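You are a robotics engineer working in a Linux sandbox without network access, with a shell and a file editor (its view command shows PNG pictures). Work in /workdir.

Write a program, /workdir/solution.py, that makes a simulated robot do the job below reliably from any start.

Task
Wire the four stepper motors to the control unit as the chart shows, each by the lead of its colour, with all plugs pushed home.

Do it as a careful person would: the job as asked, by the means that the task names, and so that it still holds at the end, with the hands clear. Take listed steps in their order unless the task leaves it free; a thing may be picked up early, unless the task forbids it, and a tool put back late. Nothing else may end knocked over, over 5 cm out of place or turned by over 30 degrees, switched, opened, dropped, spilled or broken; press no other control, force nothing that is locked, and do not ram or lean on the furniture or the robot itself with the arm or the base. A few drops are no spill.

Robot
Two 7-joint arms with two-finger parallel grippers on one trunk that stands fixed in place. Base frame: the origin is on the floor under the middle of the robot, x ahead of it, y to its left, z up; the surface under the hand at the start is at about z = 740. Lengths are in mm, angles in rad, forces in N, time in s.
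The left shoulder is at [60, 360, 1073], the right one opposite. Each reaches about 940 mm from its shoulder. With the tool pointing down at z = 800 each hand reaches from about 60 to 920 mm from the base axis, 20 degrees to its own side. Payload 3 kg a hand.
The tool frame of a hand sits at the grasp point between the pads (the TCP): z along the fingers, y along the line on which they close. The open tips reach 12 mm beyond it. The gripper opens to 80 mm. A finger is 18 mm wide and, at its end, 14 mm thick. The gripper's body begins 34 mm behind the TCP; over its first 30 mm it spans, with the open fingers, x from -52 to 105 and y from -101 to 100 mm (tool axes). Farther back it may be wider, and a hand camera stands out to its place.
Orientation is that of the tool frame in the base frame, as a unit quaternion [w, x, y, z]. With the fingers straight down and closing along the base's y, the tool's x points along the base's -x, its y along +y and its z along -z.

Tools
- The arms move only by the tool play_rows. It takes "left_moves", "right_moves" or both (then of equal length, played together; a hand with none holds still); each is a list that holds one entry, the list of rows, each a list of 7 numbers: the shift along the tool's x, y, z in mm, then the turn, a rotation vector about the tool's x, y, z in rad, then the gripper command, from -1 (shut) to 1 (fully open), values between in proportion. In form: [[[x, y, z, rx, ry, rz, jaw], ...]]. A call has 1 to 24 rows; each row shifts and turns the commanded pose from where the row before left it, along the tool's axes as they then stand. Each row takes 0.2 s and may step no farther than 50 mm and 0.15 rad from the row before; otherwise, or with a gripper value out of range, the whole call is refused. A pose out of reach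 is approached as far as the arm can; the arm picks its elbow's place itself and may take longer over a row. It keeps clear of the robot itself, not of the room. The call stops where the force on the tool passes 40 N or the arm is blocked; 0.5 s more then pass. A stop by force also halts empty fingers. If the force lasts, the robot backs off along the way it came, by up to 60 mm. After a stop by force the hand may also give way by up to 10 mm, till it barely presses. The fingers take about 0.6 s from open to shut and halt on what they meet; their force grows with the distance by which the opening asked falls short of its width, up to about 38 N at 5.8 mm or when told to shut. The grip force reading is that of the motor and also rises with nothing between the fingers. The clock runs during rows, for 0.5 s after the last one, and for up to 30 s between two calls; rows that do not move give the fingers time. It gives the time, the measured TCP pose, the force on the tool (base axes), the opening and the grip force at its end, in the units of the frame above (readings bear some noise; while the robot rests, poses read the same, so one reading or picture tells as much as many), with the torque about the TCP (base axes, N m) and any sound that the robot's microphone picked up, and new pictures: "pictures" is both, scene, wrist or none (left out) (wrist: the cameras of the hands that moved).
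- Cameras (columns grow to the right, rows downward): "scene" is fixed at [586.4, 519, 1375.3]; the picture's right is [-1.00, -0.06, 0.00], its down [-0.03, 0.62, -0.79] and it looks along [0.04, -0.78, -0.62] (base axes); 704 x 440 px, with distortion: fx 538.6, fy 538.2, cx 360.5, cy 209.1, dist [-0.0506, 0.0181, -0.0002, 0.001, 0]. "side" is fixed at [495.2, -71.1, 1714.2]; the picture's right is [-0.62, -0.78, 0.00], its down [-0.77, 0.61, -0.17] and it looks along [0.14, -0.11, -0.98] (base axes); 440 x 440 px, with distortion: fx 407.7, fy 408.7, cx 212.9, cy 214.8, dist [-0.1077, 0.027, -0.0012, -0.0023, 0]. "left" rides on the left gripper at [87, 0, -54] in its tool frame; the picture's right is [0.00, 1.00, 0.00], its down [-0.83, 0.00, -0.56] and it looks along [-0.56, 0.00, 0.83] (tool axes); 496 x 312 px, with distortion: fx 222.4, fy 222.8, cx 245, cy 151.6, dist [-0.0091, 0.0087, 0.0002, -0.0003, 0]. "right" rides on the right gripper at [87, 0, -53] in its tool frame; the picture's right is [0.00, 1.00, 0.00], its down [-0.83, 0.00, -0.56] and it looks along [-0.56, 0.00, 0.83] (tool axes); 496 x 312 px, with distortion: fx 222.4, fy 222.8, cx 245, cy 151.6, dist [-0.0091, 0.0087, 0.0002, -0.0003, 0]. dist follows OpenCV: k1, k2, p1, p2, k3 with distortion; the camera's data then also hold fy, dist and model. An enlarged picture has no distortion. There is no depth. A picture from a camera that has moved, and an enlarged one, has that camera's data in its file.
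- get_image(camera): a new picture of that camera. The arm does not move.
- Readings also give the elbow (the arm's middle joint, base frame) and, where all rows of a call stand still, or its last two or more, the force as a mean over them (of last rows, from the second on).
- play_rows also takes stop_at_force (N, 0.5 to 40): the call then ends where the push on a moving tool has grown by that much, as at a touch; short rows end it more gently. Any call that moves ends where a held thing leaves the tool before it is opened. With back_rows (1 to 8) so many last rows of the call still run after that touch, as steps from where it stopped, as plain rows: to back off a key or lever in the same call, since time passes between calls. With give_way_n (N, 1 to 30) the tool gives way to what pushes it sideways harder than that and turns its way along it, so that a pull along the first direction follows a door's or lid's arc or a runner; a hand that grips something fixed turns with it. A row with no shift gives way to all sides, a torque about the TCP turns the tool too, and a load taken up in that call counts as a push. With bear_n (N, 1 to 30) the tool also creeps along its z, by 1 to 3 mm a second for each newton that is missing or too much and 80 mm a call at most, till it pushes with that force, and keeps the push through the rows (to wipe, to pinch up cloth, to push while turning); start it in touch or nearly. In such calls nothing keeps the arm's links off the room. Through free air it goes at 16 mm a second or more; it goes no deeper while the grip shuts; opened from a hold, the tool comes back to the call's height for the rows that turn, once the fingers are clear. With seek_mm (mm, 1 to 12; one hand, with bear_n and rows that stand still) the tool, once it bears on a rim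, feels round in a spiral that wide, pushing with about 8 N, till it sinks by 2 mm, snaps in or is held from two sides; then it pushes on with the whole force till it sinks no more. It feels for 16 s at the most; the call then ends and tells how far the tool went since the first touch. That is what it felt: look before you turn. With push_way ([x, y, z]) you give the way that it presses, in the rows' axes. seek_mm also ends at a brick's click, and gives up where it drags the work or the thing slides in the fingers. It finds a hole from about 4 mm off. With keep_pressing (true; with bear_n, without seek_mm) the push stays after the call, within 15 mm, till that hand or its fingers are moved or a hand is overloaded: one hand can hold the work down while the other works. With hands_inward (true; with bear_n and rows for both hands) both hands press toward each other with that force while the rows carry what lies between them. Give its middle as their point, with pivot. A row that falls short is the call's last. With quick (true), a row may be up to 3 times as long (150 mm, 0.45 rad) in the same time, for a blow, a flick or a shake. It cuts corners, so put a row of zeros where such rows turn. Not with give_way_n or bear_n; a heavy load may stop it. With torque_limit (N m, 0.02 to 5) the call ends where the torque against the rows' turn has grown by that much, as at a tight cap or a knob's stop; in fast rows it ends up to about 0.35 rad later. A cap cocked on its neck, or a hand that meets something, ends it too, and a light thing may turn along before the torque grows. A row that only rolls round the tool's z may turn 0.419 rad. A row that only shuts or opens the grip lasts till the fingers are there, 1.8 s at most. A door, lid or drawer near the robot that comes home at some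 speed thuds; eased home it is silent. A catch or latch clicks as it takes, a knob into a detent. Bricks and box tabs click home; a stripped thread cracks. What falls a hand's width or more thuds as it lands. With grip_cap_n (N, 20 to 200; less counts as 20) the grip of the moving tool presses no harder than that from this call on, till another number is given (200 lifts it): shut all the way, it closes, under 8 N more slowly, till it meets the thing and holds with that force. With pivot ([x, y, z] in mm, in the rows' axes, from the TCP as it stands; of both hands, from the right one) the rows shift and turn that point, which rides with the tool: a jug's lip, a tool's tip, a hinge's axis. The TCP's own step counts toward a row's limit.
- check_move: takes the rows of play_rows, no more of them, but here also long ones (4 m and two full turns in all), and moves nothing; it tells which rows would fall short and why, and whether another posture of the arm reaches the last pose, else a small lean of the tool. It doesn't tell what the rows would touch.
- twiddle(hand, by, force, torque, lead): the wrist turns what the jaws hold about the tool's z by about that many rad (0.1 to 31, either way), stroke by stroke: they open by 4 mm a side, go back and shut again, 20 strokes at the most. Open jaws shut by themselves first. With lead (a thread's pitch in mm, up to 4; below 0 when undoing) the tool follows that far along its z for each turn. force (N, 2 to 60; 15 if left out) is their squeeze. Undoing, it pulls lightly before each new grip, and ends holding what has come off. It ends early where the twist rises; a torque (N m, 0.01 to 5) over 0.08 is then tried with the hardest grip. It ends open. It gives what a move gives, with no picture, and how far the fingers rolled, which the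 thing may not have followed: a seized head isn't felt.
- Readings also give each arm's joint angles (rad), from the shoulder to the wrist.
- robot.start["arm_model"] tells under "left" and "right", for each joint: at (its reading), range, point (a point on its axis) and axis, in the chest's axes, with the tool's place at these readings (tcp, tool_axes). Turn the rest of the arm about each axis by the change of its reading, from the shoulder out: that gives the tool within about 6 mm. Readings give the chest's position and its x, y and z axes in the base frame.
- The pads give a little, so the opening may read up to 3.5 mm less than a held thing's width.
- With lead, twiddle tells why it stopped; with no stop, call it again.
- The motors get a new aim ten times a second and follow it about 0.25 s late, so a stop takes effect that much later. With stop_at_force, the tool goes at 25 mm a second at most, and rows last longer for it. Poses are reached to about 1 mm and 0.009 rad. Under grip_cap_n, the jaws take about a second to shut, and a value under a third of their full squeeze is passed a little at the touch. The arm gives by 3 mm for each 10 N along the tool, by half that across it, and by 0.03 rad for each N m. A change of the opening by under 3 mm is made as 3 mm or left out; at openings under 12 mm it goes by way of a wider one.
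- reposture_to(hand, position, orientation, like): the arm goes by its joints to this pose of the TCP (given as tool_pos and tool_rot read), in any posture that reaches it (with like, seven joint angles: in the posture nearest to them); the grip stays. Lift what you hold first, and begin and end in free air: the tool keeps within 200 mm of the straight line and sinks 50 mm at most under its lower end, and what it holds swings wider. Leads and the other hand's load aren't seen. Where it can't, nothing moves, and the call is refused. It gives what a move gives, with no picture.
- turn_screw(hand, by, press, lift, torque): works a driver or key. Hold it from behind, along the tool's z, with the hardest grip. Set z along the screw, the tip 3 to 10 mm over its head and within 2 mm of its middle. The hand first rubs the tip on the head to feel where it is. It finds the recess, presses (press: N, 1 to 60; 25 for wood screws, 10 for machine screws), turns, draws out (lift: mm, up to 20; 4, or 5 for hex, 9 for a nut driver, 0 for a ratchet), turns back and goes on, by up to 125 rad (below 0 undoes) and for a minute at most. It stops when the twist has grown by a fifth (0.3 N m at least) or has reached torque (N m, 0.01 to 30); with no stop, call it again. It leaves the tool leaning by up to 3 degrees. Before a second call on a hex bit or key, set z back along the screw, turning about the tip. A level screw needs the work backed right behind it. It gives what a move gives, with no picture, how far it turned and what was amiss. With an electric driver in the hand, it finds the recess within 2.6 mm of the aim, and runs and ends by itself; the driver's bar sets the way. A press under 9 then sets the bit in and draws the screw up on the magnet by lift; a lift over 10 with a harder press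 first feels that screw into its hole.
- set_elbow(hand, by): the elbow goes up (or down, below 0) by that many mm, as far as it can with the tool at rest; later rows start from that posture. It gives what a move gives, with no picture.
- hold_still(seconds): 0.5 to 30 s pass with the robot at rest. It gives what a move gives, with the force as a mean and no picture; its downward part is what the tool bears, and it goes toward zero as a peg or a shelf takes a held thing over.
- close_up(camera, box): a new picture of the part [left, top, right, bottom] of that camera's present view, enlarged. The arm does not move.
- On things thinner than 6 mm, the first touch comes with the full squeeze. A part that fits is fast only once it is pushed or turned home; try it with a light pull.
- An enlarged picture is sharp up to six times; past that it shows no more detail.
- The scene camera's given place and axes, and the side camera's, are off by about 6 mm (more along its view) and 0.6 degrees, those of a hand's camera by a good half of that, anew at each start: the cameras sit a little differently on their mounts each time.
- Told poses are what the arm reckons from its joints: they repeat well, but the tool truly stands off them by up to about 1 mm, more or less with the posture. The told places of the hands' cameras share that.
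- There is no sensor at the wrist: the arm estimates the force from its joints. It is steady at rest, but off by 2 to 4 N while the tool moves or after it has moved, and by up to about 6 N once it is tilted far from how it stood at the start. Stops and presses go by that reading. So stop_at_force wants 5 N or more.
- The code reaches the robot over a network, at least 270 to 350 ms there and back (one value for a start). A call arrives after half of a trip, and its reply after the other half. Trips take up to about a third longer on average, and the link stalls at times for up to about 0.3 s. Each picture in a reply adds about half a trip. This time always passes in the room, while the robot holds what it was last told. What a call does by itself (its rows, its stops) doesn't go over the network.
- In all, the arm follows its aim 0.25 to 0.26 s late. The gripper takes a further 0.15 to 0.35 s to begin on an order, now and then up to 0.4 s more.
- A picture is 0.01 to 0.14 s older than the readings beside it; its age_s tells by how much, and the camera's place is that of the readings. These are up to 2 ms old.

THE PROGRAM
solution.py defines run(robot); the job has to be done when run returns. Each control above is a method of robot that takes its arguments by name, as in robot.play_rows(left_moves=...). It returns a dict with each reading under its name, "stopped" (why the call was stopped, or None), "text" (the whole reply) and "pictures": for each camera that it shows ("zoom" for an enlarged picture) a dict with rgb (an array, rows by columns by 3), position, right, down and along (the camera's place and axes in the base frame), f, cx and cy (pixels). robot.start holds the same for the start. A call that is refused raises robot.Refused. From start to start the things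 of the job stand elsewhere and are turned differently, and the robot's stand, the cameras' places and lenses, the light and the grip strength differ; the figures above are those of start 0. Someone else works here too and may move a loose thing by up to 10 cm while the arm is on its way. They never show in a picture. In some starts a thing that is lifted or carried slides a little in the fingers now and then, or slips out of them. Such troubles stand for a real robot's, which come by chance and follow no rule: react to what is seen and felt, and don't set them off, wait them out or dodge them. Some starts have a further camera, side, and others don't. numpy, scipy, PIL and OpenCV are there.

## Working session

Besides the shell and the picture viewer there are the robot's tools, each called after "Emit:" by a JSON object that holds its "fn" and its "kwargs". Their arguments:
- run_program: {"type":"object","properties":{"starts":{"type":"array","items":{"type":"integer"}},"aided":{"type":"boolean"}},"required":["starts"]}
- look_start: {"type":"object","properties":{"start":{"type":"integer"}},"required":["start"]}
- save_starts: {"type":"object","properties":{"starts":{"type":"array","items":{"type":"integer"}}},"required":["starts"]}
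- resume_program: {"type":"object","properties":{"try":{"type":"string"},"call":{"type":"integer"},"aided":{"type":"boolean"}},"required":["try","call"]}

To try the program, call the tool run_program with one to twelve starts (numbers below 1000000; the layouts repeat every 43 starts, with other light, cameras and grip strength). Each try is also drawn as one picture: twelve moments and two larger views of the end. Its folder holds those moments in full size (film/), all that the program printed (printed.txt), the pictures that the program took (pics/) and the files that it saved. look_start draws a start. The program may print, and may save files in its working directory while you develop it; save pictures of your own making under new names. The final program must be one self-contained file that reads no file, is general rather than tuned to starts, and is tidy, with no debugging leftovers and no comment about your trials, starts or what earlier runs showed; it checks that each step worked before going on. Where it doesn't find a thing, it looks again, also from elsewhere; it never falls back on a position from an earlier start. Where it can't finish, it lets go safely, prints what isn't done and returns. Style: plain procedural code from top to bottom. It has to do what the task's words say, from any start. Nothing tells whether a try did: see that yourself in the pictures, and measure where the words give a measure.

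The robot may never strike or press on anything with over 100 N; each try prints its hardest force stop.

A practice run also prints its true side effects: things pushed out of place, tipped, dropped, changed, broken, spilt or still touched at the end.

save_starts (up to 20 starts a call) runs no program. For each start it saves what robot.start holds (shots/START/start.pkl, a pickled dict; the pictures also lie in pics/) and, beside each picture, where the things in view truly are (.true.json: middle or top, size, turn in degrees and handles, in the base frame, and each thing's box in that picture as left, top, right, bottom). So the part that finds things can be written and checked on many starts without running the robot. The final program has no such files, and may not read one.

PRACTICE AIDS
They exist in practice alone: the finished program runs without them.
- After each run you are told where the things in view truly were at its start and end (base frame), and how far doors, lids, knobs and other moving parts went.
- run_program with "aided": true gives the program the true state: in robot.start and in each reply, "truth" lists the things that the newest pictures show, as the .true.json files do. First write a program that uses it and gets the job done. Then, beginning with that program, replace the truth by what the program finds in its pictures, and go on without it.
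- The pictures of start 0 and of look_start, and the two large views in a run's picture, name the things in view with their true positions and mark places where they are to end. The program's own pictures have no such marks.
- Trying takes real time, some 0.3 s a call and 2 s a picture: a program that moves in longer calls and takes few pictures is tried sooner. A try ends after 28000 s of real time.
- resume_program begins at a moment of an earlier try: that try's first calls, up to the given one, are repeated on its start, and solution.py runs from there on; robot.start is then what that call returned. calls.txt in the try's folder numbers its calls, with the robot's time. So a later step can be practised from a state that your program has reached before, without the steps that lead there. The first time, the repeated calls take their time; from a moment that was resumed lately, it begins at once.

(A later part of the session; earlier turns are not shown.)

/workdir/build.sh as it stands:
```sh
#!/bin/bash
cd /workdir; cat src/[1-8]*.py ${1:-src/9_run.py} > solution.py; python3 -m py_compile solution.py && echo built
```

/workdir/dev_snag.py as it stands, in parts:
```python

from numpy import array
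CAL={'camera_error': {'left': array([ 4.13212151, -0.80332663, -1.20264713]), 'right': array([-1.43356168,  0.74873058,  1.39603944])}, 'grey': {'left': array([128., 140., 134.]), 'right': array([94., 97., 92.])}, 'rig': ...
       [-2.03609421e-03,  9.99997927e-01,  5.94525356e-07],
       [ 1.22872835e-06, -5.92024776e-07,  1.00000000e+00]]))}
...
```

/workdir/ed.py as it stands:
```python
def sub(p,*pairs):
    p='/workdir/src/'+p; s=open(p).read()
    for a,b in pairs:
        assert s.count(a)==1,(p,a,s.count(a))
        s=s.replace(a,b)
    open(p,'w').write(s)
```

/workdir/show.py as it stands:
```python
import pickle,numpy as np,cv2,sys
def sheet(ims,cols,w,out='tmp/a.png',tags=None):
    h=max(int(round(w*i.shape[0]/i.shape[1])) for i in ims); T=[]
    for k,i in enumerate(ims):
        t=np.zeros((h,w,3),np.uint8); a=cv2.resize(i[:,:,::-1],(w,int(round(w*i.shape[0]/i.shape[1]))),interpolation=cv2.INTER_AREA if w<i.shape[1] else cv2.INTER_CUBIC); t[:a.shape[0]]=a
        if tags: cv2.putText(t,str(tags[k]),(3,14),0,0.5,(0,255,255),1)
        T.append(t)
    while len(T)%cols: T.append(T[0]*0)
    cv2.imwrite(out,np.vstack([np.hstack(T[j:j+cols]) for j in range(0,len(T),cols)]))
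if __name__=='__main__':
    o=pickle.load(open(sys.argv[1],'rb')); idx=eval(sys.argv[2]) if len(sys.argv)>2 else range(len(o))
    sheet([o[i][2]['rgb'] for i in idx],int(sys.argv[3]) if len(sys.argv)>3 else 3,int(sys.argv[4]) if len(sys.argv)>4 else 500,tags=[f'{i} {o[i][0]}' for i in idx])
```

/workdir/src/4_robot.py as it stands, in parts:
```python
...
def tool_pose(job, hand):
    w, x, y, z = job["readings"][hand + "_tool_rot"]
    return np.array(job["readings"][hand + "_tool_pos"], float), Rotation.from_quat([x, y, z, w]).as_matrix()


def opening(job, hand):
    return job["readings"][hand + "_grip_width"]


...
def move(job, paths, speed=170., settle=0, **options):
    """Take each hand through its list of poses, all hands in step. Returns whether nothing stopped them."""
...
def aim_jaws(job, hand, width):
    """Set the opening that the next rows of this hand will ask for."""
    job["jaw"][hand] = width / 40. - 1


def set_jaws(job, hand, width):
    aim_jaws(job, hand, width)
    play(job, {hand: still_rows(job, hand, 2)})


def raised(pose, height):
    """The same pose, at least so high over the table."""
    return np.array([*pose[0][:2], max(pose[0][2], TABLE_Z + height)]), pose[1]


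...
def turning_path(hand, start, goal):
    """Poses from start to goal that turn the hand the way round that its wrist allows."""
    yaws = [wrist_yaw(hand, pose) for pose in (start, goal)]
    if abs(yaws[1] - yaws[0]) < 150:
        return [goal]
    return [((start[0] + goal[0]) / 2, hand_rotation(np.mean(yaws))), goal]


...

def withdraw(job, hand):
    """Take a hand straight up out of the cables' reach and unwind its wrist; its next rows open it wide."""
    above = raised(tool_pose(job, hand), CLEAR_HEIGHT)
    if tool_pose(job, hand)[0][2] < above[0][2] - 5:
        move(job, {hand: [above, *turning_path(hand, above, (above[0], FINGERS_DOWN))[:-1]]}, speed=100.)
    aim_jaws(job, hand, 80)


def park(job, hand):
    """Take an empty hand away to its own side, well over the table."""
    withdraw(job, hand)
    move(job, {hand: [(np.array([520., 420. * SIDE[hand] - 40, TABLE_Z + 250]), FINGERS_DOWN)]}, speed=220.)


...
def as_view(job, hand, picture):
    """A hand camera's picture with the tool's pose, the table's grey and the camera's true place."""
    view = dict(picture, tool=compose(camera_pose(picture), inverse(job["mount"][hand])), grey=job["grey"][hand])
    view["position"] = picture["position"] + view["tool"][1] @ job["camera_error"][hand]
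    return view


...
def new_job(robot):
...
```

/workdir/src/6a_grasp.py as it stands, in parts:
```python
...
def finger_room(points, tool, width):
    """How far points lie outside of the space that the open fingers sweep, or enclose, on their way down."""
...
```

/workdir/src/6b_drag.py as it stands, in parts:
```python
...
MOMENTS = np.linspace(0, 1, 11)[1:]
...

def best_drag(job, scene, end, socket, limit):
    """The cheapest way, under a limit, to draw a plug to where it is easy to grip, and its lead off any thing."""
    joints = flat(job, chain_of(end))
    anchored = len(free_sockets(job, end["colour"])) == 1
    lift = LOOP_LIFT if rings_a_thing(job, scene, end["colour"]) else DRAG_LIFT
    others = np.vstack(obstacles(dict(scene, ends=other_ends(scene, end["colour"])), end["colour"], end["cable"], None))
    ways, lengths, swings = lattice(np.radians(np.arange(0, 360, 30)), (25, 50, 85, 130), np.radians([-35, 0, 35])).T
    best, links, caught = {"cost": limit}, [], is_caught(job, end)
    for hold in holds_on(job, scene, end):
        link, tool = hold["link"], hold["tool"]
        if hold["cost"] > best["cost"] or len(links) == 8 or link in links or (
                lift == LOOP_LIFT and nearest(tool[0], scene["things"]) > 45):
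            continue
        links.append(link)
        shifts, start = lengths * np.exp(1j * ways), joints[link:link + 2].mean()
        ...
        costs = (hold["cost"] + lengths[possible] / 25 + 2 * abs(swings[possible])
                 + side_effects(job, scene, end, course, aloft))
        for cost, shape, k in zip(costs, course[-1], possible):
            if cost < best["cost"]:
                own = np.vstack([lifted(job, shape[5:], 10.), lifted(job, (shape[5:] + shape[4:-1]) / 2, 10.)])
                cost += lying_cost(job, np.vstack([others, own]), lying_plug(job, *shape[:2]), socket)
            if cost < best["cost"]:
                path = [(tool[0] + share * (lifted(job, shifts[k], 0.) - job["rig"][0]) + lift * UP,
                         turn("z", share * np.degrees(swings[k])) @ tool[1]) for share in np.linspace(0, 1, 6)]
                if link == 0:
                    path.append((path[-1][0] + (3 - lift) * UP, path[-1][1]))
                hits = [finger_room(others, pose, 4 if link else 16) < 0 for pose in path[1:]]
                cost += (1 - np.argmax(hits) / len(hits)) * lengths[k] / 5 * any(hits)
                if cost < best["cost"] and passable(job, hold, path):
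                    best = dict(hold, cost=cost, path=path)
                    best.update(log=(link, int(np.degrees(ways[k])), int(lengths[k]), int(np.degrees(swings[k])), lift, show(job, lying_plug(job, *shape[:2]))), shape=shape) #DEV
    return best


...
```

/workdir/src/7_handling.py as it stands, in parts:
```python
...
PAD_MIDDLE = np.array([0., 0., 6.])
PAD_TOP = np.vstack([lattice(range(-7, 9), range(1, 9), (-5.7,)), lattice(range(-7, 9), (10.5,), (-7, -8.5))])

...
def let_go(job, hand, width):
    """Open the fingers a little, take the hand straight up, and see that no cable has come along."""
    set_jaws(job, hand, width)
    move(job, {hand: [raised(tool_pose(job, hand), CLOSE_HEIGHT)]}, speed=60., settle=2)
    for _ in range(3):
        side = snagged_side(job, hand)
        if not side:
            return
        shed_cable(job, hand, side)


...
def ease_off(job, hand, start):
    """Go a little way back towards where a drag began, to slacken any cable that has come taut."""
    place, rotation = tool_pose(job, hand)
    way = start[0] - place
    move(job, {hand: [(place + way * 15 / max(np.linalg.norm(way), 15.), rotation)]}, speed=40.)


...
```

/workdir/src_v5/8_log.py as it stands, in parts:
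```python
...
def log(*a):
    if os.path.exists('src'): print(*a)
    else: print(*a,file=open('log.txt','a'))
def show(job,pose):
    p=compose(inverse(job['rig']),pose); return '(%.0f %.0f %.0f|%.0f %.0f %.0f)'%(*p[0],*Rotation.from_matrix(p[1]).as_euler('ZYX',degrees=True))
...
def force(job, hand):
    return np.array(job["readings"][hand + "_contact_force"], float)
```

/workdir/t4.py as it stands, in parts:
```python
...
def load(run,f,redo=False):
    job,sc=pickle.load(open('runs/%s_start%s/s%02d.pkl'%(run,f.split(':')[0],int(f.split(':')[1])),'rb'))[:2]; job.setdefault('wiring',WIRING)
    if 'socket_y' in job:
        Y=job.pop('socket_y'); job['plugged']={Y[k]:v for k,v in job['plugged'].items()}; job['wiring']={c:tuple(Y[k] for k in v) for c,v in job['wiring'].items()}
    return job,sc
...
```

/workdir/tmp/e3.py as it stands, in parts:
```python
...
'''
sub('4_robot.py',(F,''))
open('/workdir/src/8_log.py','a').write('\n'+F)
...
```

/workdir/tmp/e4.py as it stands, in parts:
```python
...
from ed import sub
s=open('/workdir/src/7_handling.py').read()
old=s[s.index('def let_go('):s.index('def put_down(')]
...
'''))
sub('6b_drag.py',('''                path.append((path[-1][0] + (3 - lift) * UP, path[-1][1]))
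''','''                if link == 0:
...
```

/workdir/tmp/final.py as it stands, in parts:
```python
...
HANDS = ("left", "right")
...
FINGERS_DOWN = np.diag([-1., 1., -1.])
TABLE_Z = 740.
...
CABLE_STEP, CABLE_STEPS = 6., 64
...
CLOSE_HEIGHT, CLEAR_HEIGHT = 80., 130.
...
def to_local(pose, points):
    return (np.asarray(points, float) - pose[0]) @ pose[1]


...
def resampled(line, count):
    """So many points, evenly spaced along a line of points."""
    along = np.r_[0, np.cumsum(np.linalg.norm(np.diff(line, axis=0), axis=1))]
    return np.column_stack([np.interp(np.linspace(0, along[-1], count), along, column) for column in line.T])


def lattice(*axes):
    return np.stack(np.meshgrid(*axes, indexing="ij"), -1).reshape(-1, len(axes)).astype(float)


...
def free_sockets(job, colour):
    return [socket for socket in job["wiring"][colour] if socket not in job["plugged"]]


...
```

View /workdir/tmp/a.png

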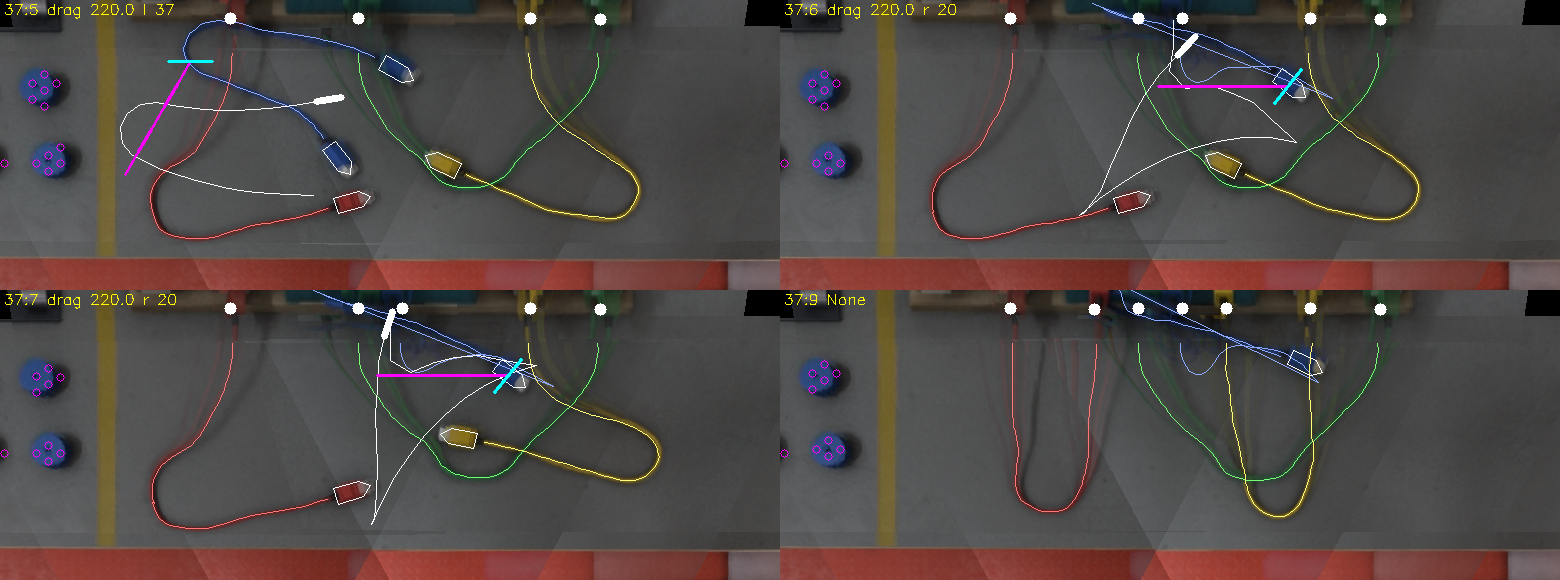

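```bash
cd /workdir && python3 - <<'E'
from ed import sub
sub('6b_drag.py',('''def best_drag(job''','''def ploughing(points, path, width):
    """How far the fingers go on along a path after they have met any of these points."""
    hits = [finger_room(points, pose, width) < 0 for pose in path[1:]]
    return any(hits) * (1 - np.argmax(hits) / len(hits)) * np.linalg.norm(path[-1][0] - path[0][0])


def best_drag(job'''),
('''    ways, lengths, swings = lattice(''','''    wired = np.reshape([resampled(cable, 2 * CABLE_STEPS) for colour, cable in scene["cables"].items()
                        if not free_sockets(job, colour)], (-1, 3))
    ways, lengths, swings = lattice('''),
('''for share in np.linspace(0, 1, 6)]''','''for share in (0, *MOMENTS)]'''),
('''                hits = [finger_room(others, pose, 4 if link else 16) < 0 for pose in path[1:]]
                cost += (1 - np.argmax(hits) / len(hits)) * lengths[k] / 5 * any(hits)
''','''                cost += ploughing(others, path, 4 if link else 16) / 5 + ploughing(wired, path, 4 if link else 16) / 3
'''))
E
export OMP_NUM_THREADS=1; python3 t5.py -v 031/35:5 031/35:3 031/34:9 031/34:8
```

```text
   grip yellow -150.0 (-39 41 7|66 5 -5) 10.0 inf inf
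   drag yellow -150.0 18.7 (5, 239, 85, -35, 10.0, '(-22 -101 6|8 0 0)')
031 35:5 2s drag -150.0 r 29 (5, 239, 85, -35, 10.0, '(-22 -101 6|8 0 0)') 
   grip green -220.0 (-44 -110 6|85 -2 2) 12.0 inf inf
   drag green -220.0 17.0 (8, 210, 130, 35, 10.0, '(-147 -179 6|89 0 0)')
   grip green 22.0 (-85 -110 7|82 1 0) 16.0 5.3 21.3
031 35:3 2s plug 22.0 r 21  {'yellow'}
   grip green -220.0 (-25 11 6|19 0 1) 0.0 inf inf
   drag green -220.0 24.1 (9, 270, 85, -35, 10.0, '(-24 -81 6|-9 0 0)')
   grip blue 220.0 (-94 155 6|31 3 1) 0.0 0.1 18.1
031 34:9 1s drag -220.0 r 6 (9, 270, 85, -35, 10.0, '(-24 -81 6|-9 0 0)') 
   grip green -220.0 (-20 16 6|22 1 2) 0.0 inf inf
   drag green -220.0 38.9 (15, 59, 25, -35, 10.0, '(-17 14 6|18 0 0)')
   grip blue 220.0 (-96 155 5|32 4 1) 0.0 0.2 18.2
031 34:8 1s drag -220.0 r 10 (15, 59, 25, -35, 10.0, '(-17 14 6|18 0 0)') 
```

View /workdir/tmp/a.png

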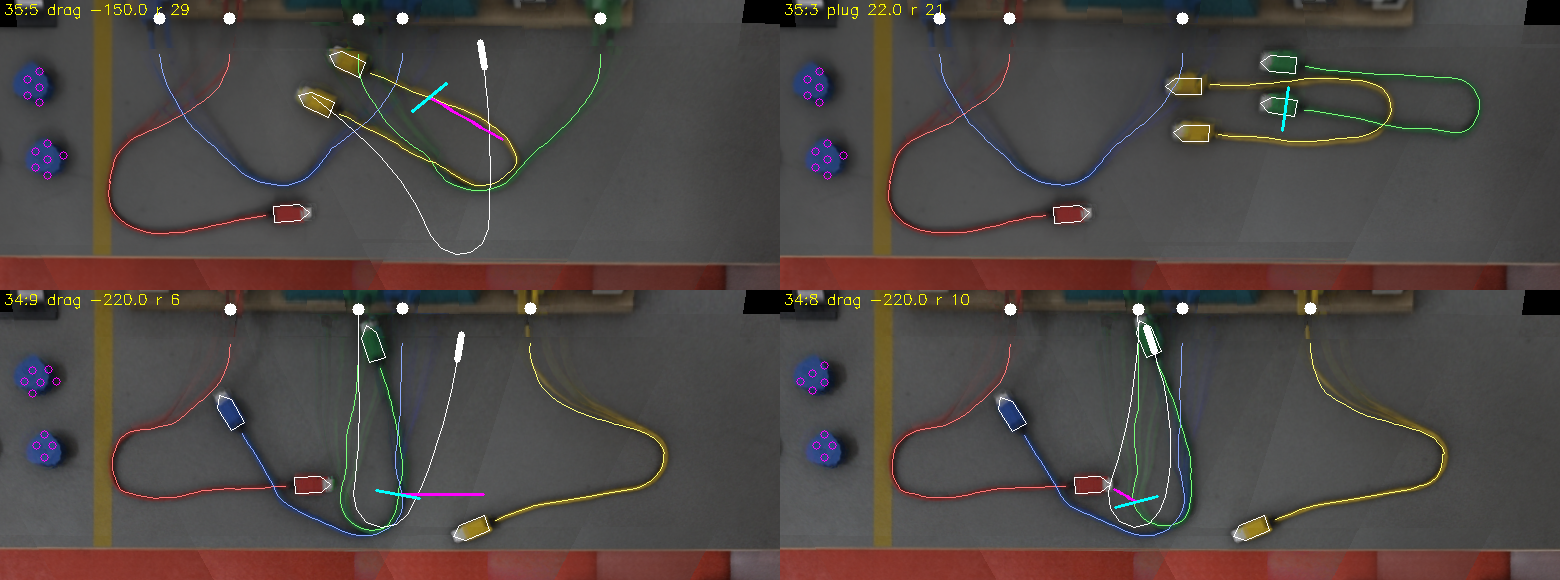

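```bash
cd /workdir && cat > dev_jam.py <<'E'
def run(robot):
    hand='right'
    robot.start['pictures']={h:robot.get_image(camera=h)['pictures'][h] for h in HANDS}
    job=new_job(robot); job['jaw'][hand]=-1.
    def shot(tag):
        robot.get_image(camera=hand); log(tag,job['readings']['t'],tool_pose(job,hand)[0],opening(job,hand),job['readings'][hand+'_grasp_force'],force(job,hand))
    t=tool_pose(job,hand); start=(t[0]+50*np.array([.5,.87,0]),t[1])
    shot('a'); ease_off(job,hand,start); shot('eased')
    set_jaws(job,hand,16); shot('open16')
    let_go(job,hand,16); shot('up'); withdraw(job,hand); park(job,hand); shot('parked')
E
./build.sh dev_jam.py
```

```text
built
```

Emit:
{"fn": "resume_program", "kwargs": {"try": "031_start35", "call": 197}}

```text
start 35: the program ran to its end; ended at 361 s after 15 calls; force stops 2, the hardest at 60 N; side effects: tr green lead is still touched; picture: runs/033_start35/film.png
truly, at the start (base frame, mm): red lead middle [632.0, 167.0, 743.0]; red plug middle [613.0, 53.0, 746.0], turned -178.0 degrees; red plug middle [664.0, 55.0, 746.0], turned -174.0 degrees; green lead middle [709.0, -318.0, 743.0]; green plug middle [700.0, -203.0, 747.0], turned -7.0 degrees; green plug middle [742.0, -203.0, 746.0], turned -5.0 degrees; blue lead middle [663.0, 76.0, 742.0]; blue plug middle [682.0, -40.0, 746.0], turned -159.0 degrees; blue plug middle [725.0, -24.0, 746.0], turned -160.0 degrees; yellow lead middle [697.0, -228.0, 742.0]; yellow plug middle [672.0, -116.0, 746.0], turned -3.0 degrees; yellow plug middle [719.0, -109.0, 746.0], turned 2.0 degrees; levelling nut middle [641.0, 248.0, 747.0], turned 0.0 degrees; levelling nut middle [713.0, 260.0, 747.0], turned 0.0 degrees; levelling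 nut middle [641.0, 323.0, 747.0], turned 0.0 degrees; linear bearing middle [789.0, 265.0, 751.0], turned -90.0 degrees
truly, at the end (base frame, mm): red lead middle [633.0, 125.0, 751.0]; red plug middle [589.0, 10.0, 746.0], turned -175.0 degrees; red plug middle [772.0, 70.0, 780.0], turned -91.0 degrees; green lead middle [686.0, -202.0, 821.0]; green plug middle [772.0, -59.0, 781.0], turned -86.0 degrees; green plug middle [771.0, -299.0, 781.0], turned -94.0 degrees; blue lead middle [675.0, 20.0, 760.0]; blue plug middle [772.0, -102.0, 780.0], turned -90.0 degrees; blue plug middle [772.0, 140.0, 780.0], turned -89.0 degrees; yellow lead middle [642.0, -200.0, 742.0]; yellow plug middle [674.0, -89.0, 746.0], turned -32.0 degrees; yellow plug middle [728.0, -112.0, 746.0], turned -31.0 degrees; levelling nut middle [641.0, 323.0, 747.0], turned 0.0 degrees; levelling nut middle [641.0, 248.0, 747.0], turned -1.0 degrees; levelling nut middle [713.0, 335.0, 747.0], turned 0.0 degrees; levelling nut middle [713.0, 260.0, 747.0], turned 0.0 degrees
```

```bash
cd /workdir && cat runs/033_start35/log.txt | cut -c1-300; ./build.sh
```

```text
a 346.3 [ 635.7 -265.7  763.9] 2.0 42.4 [6.8 1.8 2.2]
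eased 349.1 [ 640.6 -252.7  761.6] 2.0 42.3 [ 2.1 -0.6  0.5]
open16 351.2 [ 640.9 -252.8  761.7] 15.2 0.1 [ 3.6 -1.   0.1]
  SNAG [0.   0.04]
up 355.1 [ 642.3 -253.8  820.2] 15.6 0.1 [ 6.4 -2.4 -3.5]
  STOP 358.8 stopped in row 1 (right hand): the force on the tool passed its limit at 46 N (the readings are from after the stop); the commanded pose is now the measured one [('right', [0.223, 0.442, -0.052, 2.051, 0.073, 0.634, -0.696], [650.9, -256.3, 862.4])]
  STOP 360.5 stopped in row 2 (right hand): the force on the tool passed its limit at 60 N (the readings are from after the stop); the commanded pose is now the measured one [('right', [0.251, 0.389, -0.084, 2.108, 0.059, 0.583, -0.572], [645.9, -261.4, 875.5])]
parked 360.5 [ 645.9 -261.4  875.5] 17.2 0.0 [ 17.5  10.9 -10.5]
built
```

```bash
cd /workdir && python3 - <<'E'
import glob,os,cv2
from show import sheet
P=sorted(glob.glob('runs/033_start35/pics/*right.png')+glob.glob('runs/033_start35/pics/*zoom.png'))[-7:]
sheet([cv2.imread(p)[...,::-1].copy() for p in P],3,540,tags=[os.path.basename(p) for p in P])
E
```

```text
(no output)
```

View /workdir/tmp/a.png

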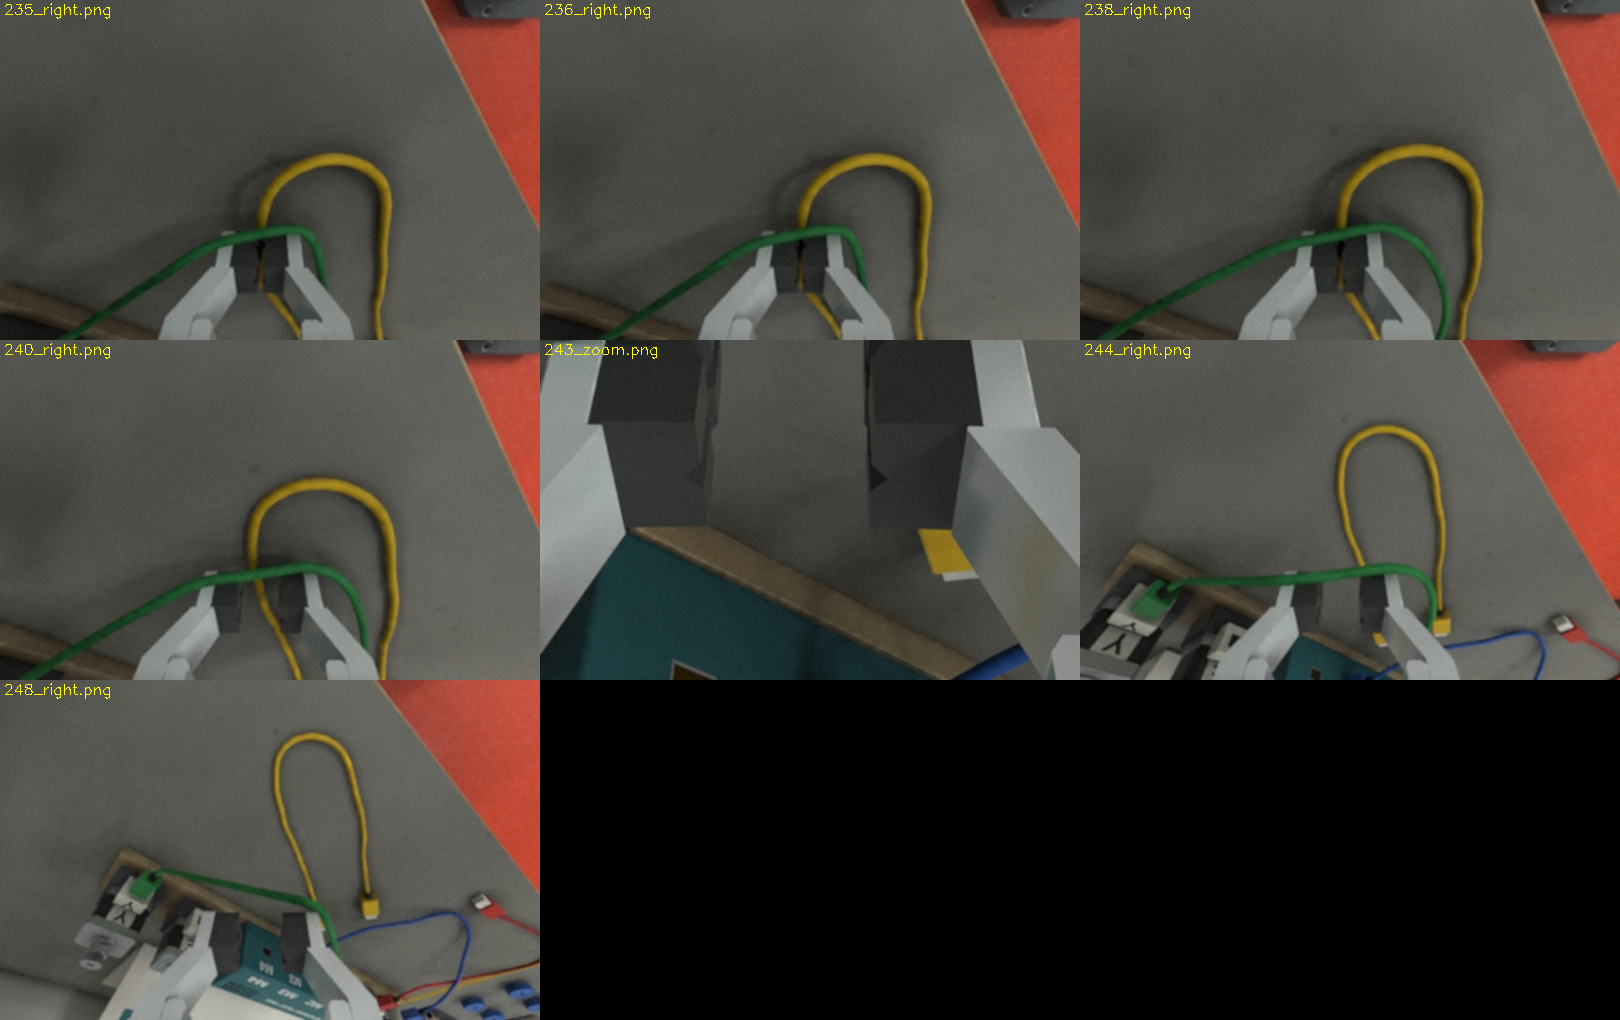

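```bash
cd /workdir && cat > dev_jam.py <<'E'
def run(robot):
    hand='right'
    robot.start['pictures']={h:robot.get_image(camera=h)['pictures'][h] for h in HANDS}
    job=new_job(robot); job['jaw'][hand]=-1.
    def shot(tag):
        robot.close_up(camera=hand,box=[124,140,372,296]); log(tag,job['readings']['t'],tool_pose(job,hand)[0],opening(job,hand),job['readings'][hand+'_grasp_force'],force(job,hand))
    t=tool_pose(job,hand); start=(t[0]+60*np.array([.5,.87,0]),t[1])
    for k in range(3): ease_off(job,hand,start); shot('eased')
    set_jaws(job,hand,16); shot('open16')
    move(job,{hand:[raised(tool_pose(job,hand),80)]},60.,2); shot('up'); move(job,{hand:[raised(tool_pose(job,hand),130)]},60.,2,stop_at_force=10); shot('up')
E
./build.sh dev_jam.py; cat > lastpics.py <<'E'
import glob,os,cv2,sys
from show import sheet
r=sorted(glob.glob('runs/*'))[-1]; n=int(sys.argv[1])
print(open(r+'/log.txt').read()[-1500:])
P=sorted(glob.glob(r+'/pics/*.png'))[-n:]
sheet([cv2.imread(p)[...,::-1].copy() for p in P],3,480,tags=[os.path.basename(p) for p in P])
E
```

```text
built
```

Emit:
{"fn": "resume_program", "kwargs": {"try": "031_start35", "call": 197}}

```text
start 35: the program ran to its end; ended at 361 s after 14 calls; force stops 0; side effects: none; picture: runs/034_start35/film.png
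truly, at the start (base frame, mm): red lead middle [632.0, 167.0, 743.0]; red plug middle [613.0, 53.0, 746.0], turned -178.0 degrees; red plug middle [664.0, 55.0, 746.0], turned -174.0 degrees; green lead middle [709.0, -318.0, 743.0]; green plug middle [700.0, -203.0, 747.0], turned -7.0 degrees; green plug middle [742.0, -203.0, 746.0], turned -5.0 degrees; blue lead middle [663.0, 76.0, 742.0]; blue plug middle [682.0, -40.0, 746.0], turned -159.0 degrees; blue plug middle [725.0, -24.0, 746.0], turned -160.0 degrees; yellow lead middle [697.0, -228.0, 742.0]; yellow plug middle [672.0, -116.0, 746.0], turned -3.0 degrees; yellow plug middle [719.0, -109.0, 746.0], turned 2.0 degrees; levelling nut middle [641.0, 248.0, 747.0], turned 0.0 degrees; levelling nut middle [713.0, 260.0, 747.0], turned 0.0 degrees; levelling nut middle [641.0, 323.0, 747.0], turned 0.0 degrees; linear bearing middle [789.0, 265.0, 751.0], turned -90.0 degrees
truly, at the end (base frame, mm): red lead middle [633.0, 125.0, 751.0]; red plug middle [589.0, 10.0, 746.0], turned -175.0 degrees; red plug middle [772.0, 70.0, 780.0], turned -91.0 degrees; green lead middle [674.0, -191.0, 760.0]; green plug middle [772.0, -59.0, 780.0], turned -87.0 degrees; green plug middle [772.0, -300.0, 780.0], turned -91.0 degrees; blue lead middle [675.0, 20.0, 760.0]; blue plug middle [772.0, -102.0, 780.0], turned -90.0 degrees; blue plug middle [772.0, 140.0, 780.0], turned -89.0 degrees; yellow lead middle [655.0, -176.0, 742.0]; yellow plug middle [684.0, -66.0, 746.0], turned -35.0 degrees; yellow plug middle [745.0, -87.0, 746.0], turned -32.0 degrees; levelling nut middle [641.0, 323.0, 747.0], turned 0.0 degrees; levelling nut middle [641.0, 248.0, 747.0], turned -1.0 degrees; levelling nut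 middle [713.0, 335.0, 747.0], turned 0.0 degrees; levelling nut middle [713.0, 260.0, 747.0], turned 0.0 degrees
```

```bash
cd /workdir && python3 lastpics.py 6
```

```text
eased 348.6 [ 640.7 -253.5  761.5] 2.0 42.3 [ 0.3  0.2 -0.1]
eased 350.3 [ 648.7 -240.4  762.9] 2.0 42.9 [ 0.  -1.   0.7]
eased 352.0 [ 656.2 -228.1  762.9] 2.0 42.4 [ 0.6 -1.   1.1]
open16 354.1 [ 656.3 -227.9  762.9] 16.0 0.1 [ 0.3 -0.6  0.9]
up 356.8 [ 656.4 -227.7  819.7] 16.0 0.0 [-0.2 -1.  -0.3]
up 360.6 [ 656.5 -228.7  870.7] 16.0 0.1 [ 1.  -1.1  1.7]
```

View /workdir/tmp/a.png

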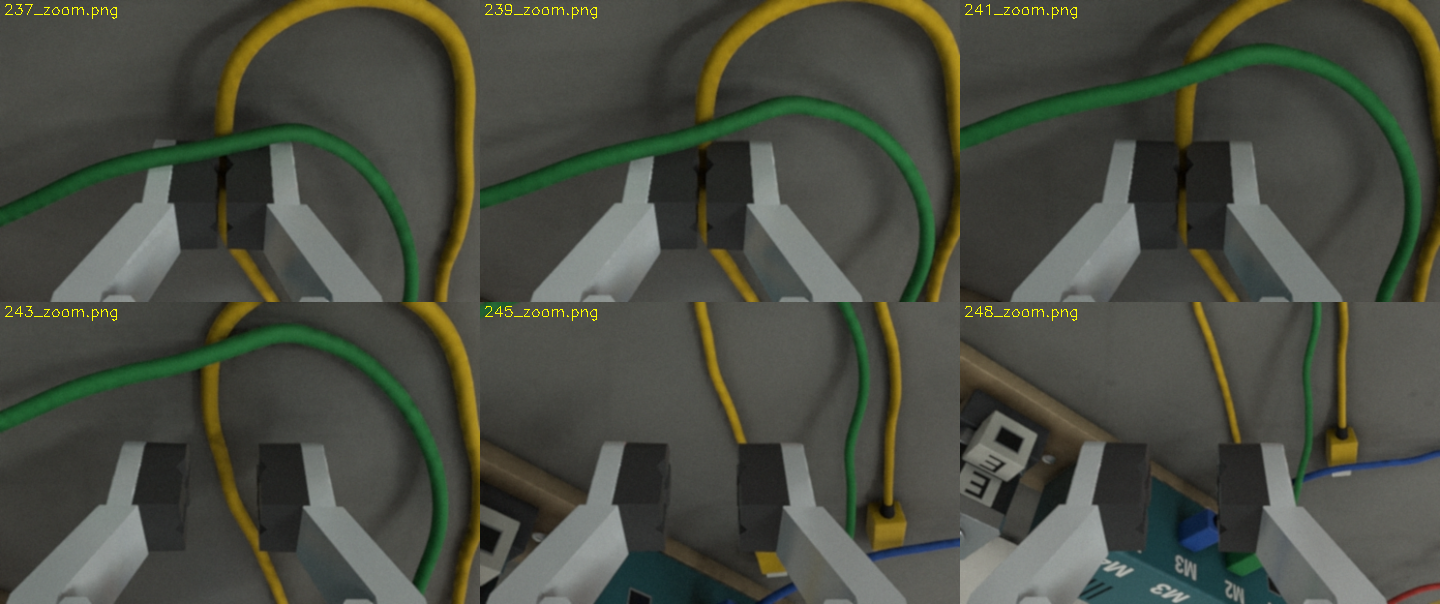

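```bash
cd /workdir && python3 - <<'E'
from ed import sub
sub('4_robot.py',('''def withdraw(job, hand):
    """Take a hand straight up out of the cables' reach and unwind its wrist; its next rows open it wide."""
    above = raised(tool_pose(job, hand), CLEAR_HEIGHT)
    if tool_pose(job, hand)[0][2] < above[0][2] - 5:
        move(job, {hand: [above, *turning_path(hand, above, (above[0], FINGERS_DOWN))[:-1]]}, speed=100.)
    aim_jaws(job, hand, 80)
''','''def rise(job, hand, height):
    """Take an empty hand straight up. Where a cable comes taut round the fingers, give way towards the rig."""
    for _ in range(3):
        if move(job, {hand: [raised(tool_pose(job, hand), height)]}, speed=25., settle=2, stop_at_force=9):
            return
        place, rotation = tool_pose(job, hand)
        log('  RISE',show(job,(place,rotation)),force(job,hand))
        if to_local(job["rig"], place)[0] < -100 and place[2] > TABLE_Z + 50:
            move(job, {hand: [(place + 50 * job["rig"][1][:, 0], rotation)]}, speed=40., settle=2)


def withdraw(job, hand):
    """Take a hand up out of the cables' reach and unwind its wrist; its next rows open it wide."""
    if tool_pose(job, hand)[0][2] < TABLE_Z + CLEAR_HEIGHT - 5:
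        rise(job, hand, CLEAR_HEIGHT)
        above = raised(tool_pose(job, hand), CLEAR_HEIGHT)
        move(job, {hand: [above, *turning_path(hand, above, (above[0], FINGERS_DOWN))[:-1]]}, speed=100.)
    aim_jaws(job, hand, 80)
'''))
sub('7_handling.py',('''    move(job, {hand: [raised(tool_pose(job, hand), CLOSE_HEIGHT)]}, speed=60., settle=2)
    for _ in range(3):
        side''','''    rise(job, hand, CLOSE_HEIGHT)
    for _ in range(3):
        side'''),
('''way * 15 / max(np.linalg.norm(way), 15.)''','''way * 45 / max(np.linalg.norm(way), 45.)'''),
('lattice(range(-7, 9), range(1, 9), (-5.7,)), lattice(range(-7, 9), (10.5,), (-7, -8.5))','lattice(range(-5, 9), range(1, 9), (-5.7,)), lattice(range(-5, 9), (10.5,), (-7, -8.5))'))
import pickle,numpy as np
job=pickle.load(open('runs/031_start35/s05.pkl','rb'))[0]
open('dev_jam.py','w').write('from numpy import array\nCAL=%r\n'%{k:job[k] for k in('camera_error','grey','rig')}+'''
def run(robot):
    hand='right'
    robot.start['pictures']={h:robot.get_image(camera=h)['pictures'][h] for h in HANDS}
    job=new_job(robot); job.update(CAL); job['jaw'][hand]=-1.
    def shot(tag):
        robot.close_up(camera=hand,box=[124,140,372,296]); log(tag,job['readings']['t'],tool_pose(job,hand)[0],opening(job,hand),job['readings'][hand+'_grasp_force'],force(job,hand))
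    t=tool_pose(job,hand); start=(t[0]+15*np.array([.5,.87,0]),t[1])
    ease_off(job,hand,start); shot('eased')
    let_go(job,hand,16); shot('up'); withdraw(job,hand); shot('withdrawn'); park(job,hand); shot('parked')
''')
E
./build.sh dev_jam.py
```

```text
built
```

Emit:
{"fn": "resume_program", "kwargs": {"try": "031_start35", "call": 197}}

```text
start 35: the program ran to its end; ended at 367 s after 15 calls; force stops 0; side effects: none; picture: runs/035_start35/film.png
truly, at the start (base frame, mm): red lead middle [632.0, 167.0, 743.0]; red plug middle [613.0, 53.0, 746.0], turned -178.0 degrees; red plug middle [664.0, 55.0, 746.0], turned -174.0 degrees; green lead middle [709.0, -318.0, 743.0]; green plug middle [700.0, -203.0, 747.0], turned -7.0 degrees; green plug middle [742.0, -203.0, 746.0], turned -5.0 degrees; blue lead middle [663.0, 76.0, 742.0]; blue plug middle [682.0, -40.0, 746.0], turned -159.0 degrees; blue plug middle [725.0, -24.0, 746.0], turned -160.0 degrees; yellow lead middle [697.0, -228.0, 742.0]; yellow plug middle [672.0, -116.0, 746.0], turned -3.0 degrees; yellow plug middle [719.0, -109.0, 746.0], turned 2.0 degrees; levelling nut middle [641.0, 248.0, 747.0], turned 0.0 degrees; levelling nut middle [713.0, 260.0, 747.0], turned 0.0 degrees; levelling nut middle [641.0, 323.0, 747.0], turned 0.0 degrees; linear bearing middle [789.0, 265.0, 751.0], turned -90.0 degrees
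truly, at the end (base frame, mm): red lead middle [633.0, 125.0, 751.0]; red plug middle [589.0, 10.0, 746.0], turned -175.0 degrees; red plug middle [772.0, 70.0, 780.0], turned -91.0 degrees; green lead middle [674.0, -189.0, 764.0]; green plug middle [772.0, -59.0, 780.0], turned -87.0 degrees; green plug middle [772.0, -299.0, 781.0], turned -93.0 degrees; blue lead middle [675.0, 20.0, 760.0]; blue plug middle [772.0, -102.0, 780.0], turned -90.0 degrees; blue plug middle [772.0, 140.0, 780.0], turned -89.0 degrees; yellow lead middle [642.0, -200.0, 742.0]; yellow plug middle [674.0, -90.0, 746.0], turned -31.0 degrees; yellow plug middle [728.0, -112.0, 746.0], turned -30.0 degrees; levelling nut middle [641.0, 323.0, 747.0], turned 0.0 degrees; levelling nut middle [641.0, 248.0, 747.0], turned -1.0 degrees; levelling nut middle [713.0, 335.0, 747.0], turned 0.0 degrees; levelling nut middle [713.0, 260.0, 747.0], turned 0.0 degrees
```

```bash
cd /workdir && python3 lastpics.py 6
```

```text
eased 348.6 [ 640.7 -253.5  761.5] 2.0 42.3 [ 0.3  0.2 -0.1]
up 354.3 [ 641.9 -254.   818.9] 15.6 0.1 [ 7.5 -1.8 -3.2]
  RISE (-138 -175 95|-134 1 -180) [ 7.6 -2.6 -5.6]
withdrawn 363.6 [ 692.7 -254.6  869.6] 16.0 0.0 [ 0.1 -0.3  1. ]
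parked 366.3 [ 519.8 -459.9  990.1] 80.0 0.0 [ 0.5 -0.7 -0.4]
```

View /workdir/tmp/a.png

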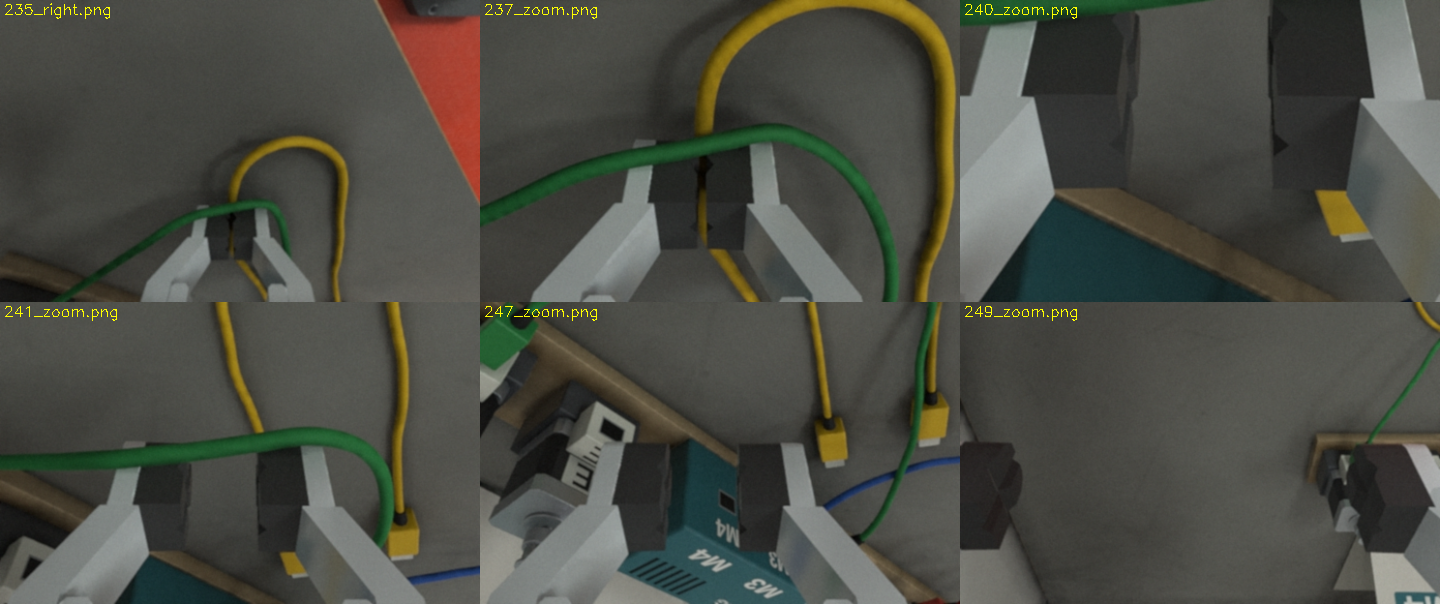

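```bash
cd /workdir && python3 - <<'E'
from ed import sub
sub('7_handling.py',('''    for _ in range(3):
        set_jaws(job, hand, width)
        if opening(job, hand) > width - 2.5:
            break
        log('  JAM',opening(job,hand),width)
        set_jaws(job, hand, 0)
        ease_off(job, hand, path[0])
    let_go''','''    set_jaws(job, hand, width)
    if opening(job, hand) < width - 2.5:
        log('  JAM',opening(job,hand),width)
        set_jaws(job, hand, 0)
        ease_off(job, hand, path[0])
    let_go'''),('''"""Go a little way back towards where a drag began, to slacken any cable that has come taut."""''','''"""Go back towards where a drag began, off any cable that has come taut round the fingers."""'''))
E
./build.sh; rm -rf src_v6; cp -r src src_v6
```

```text
built
```

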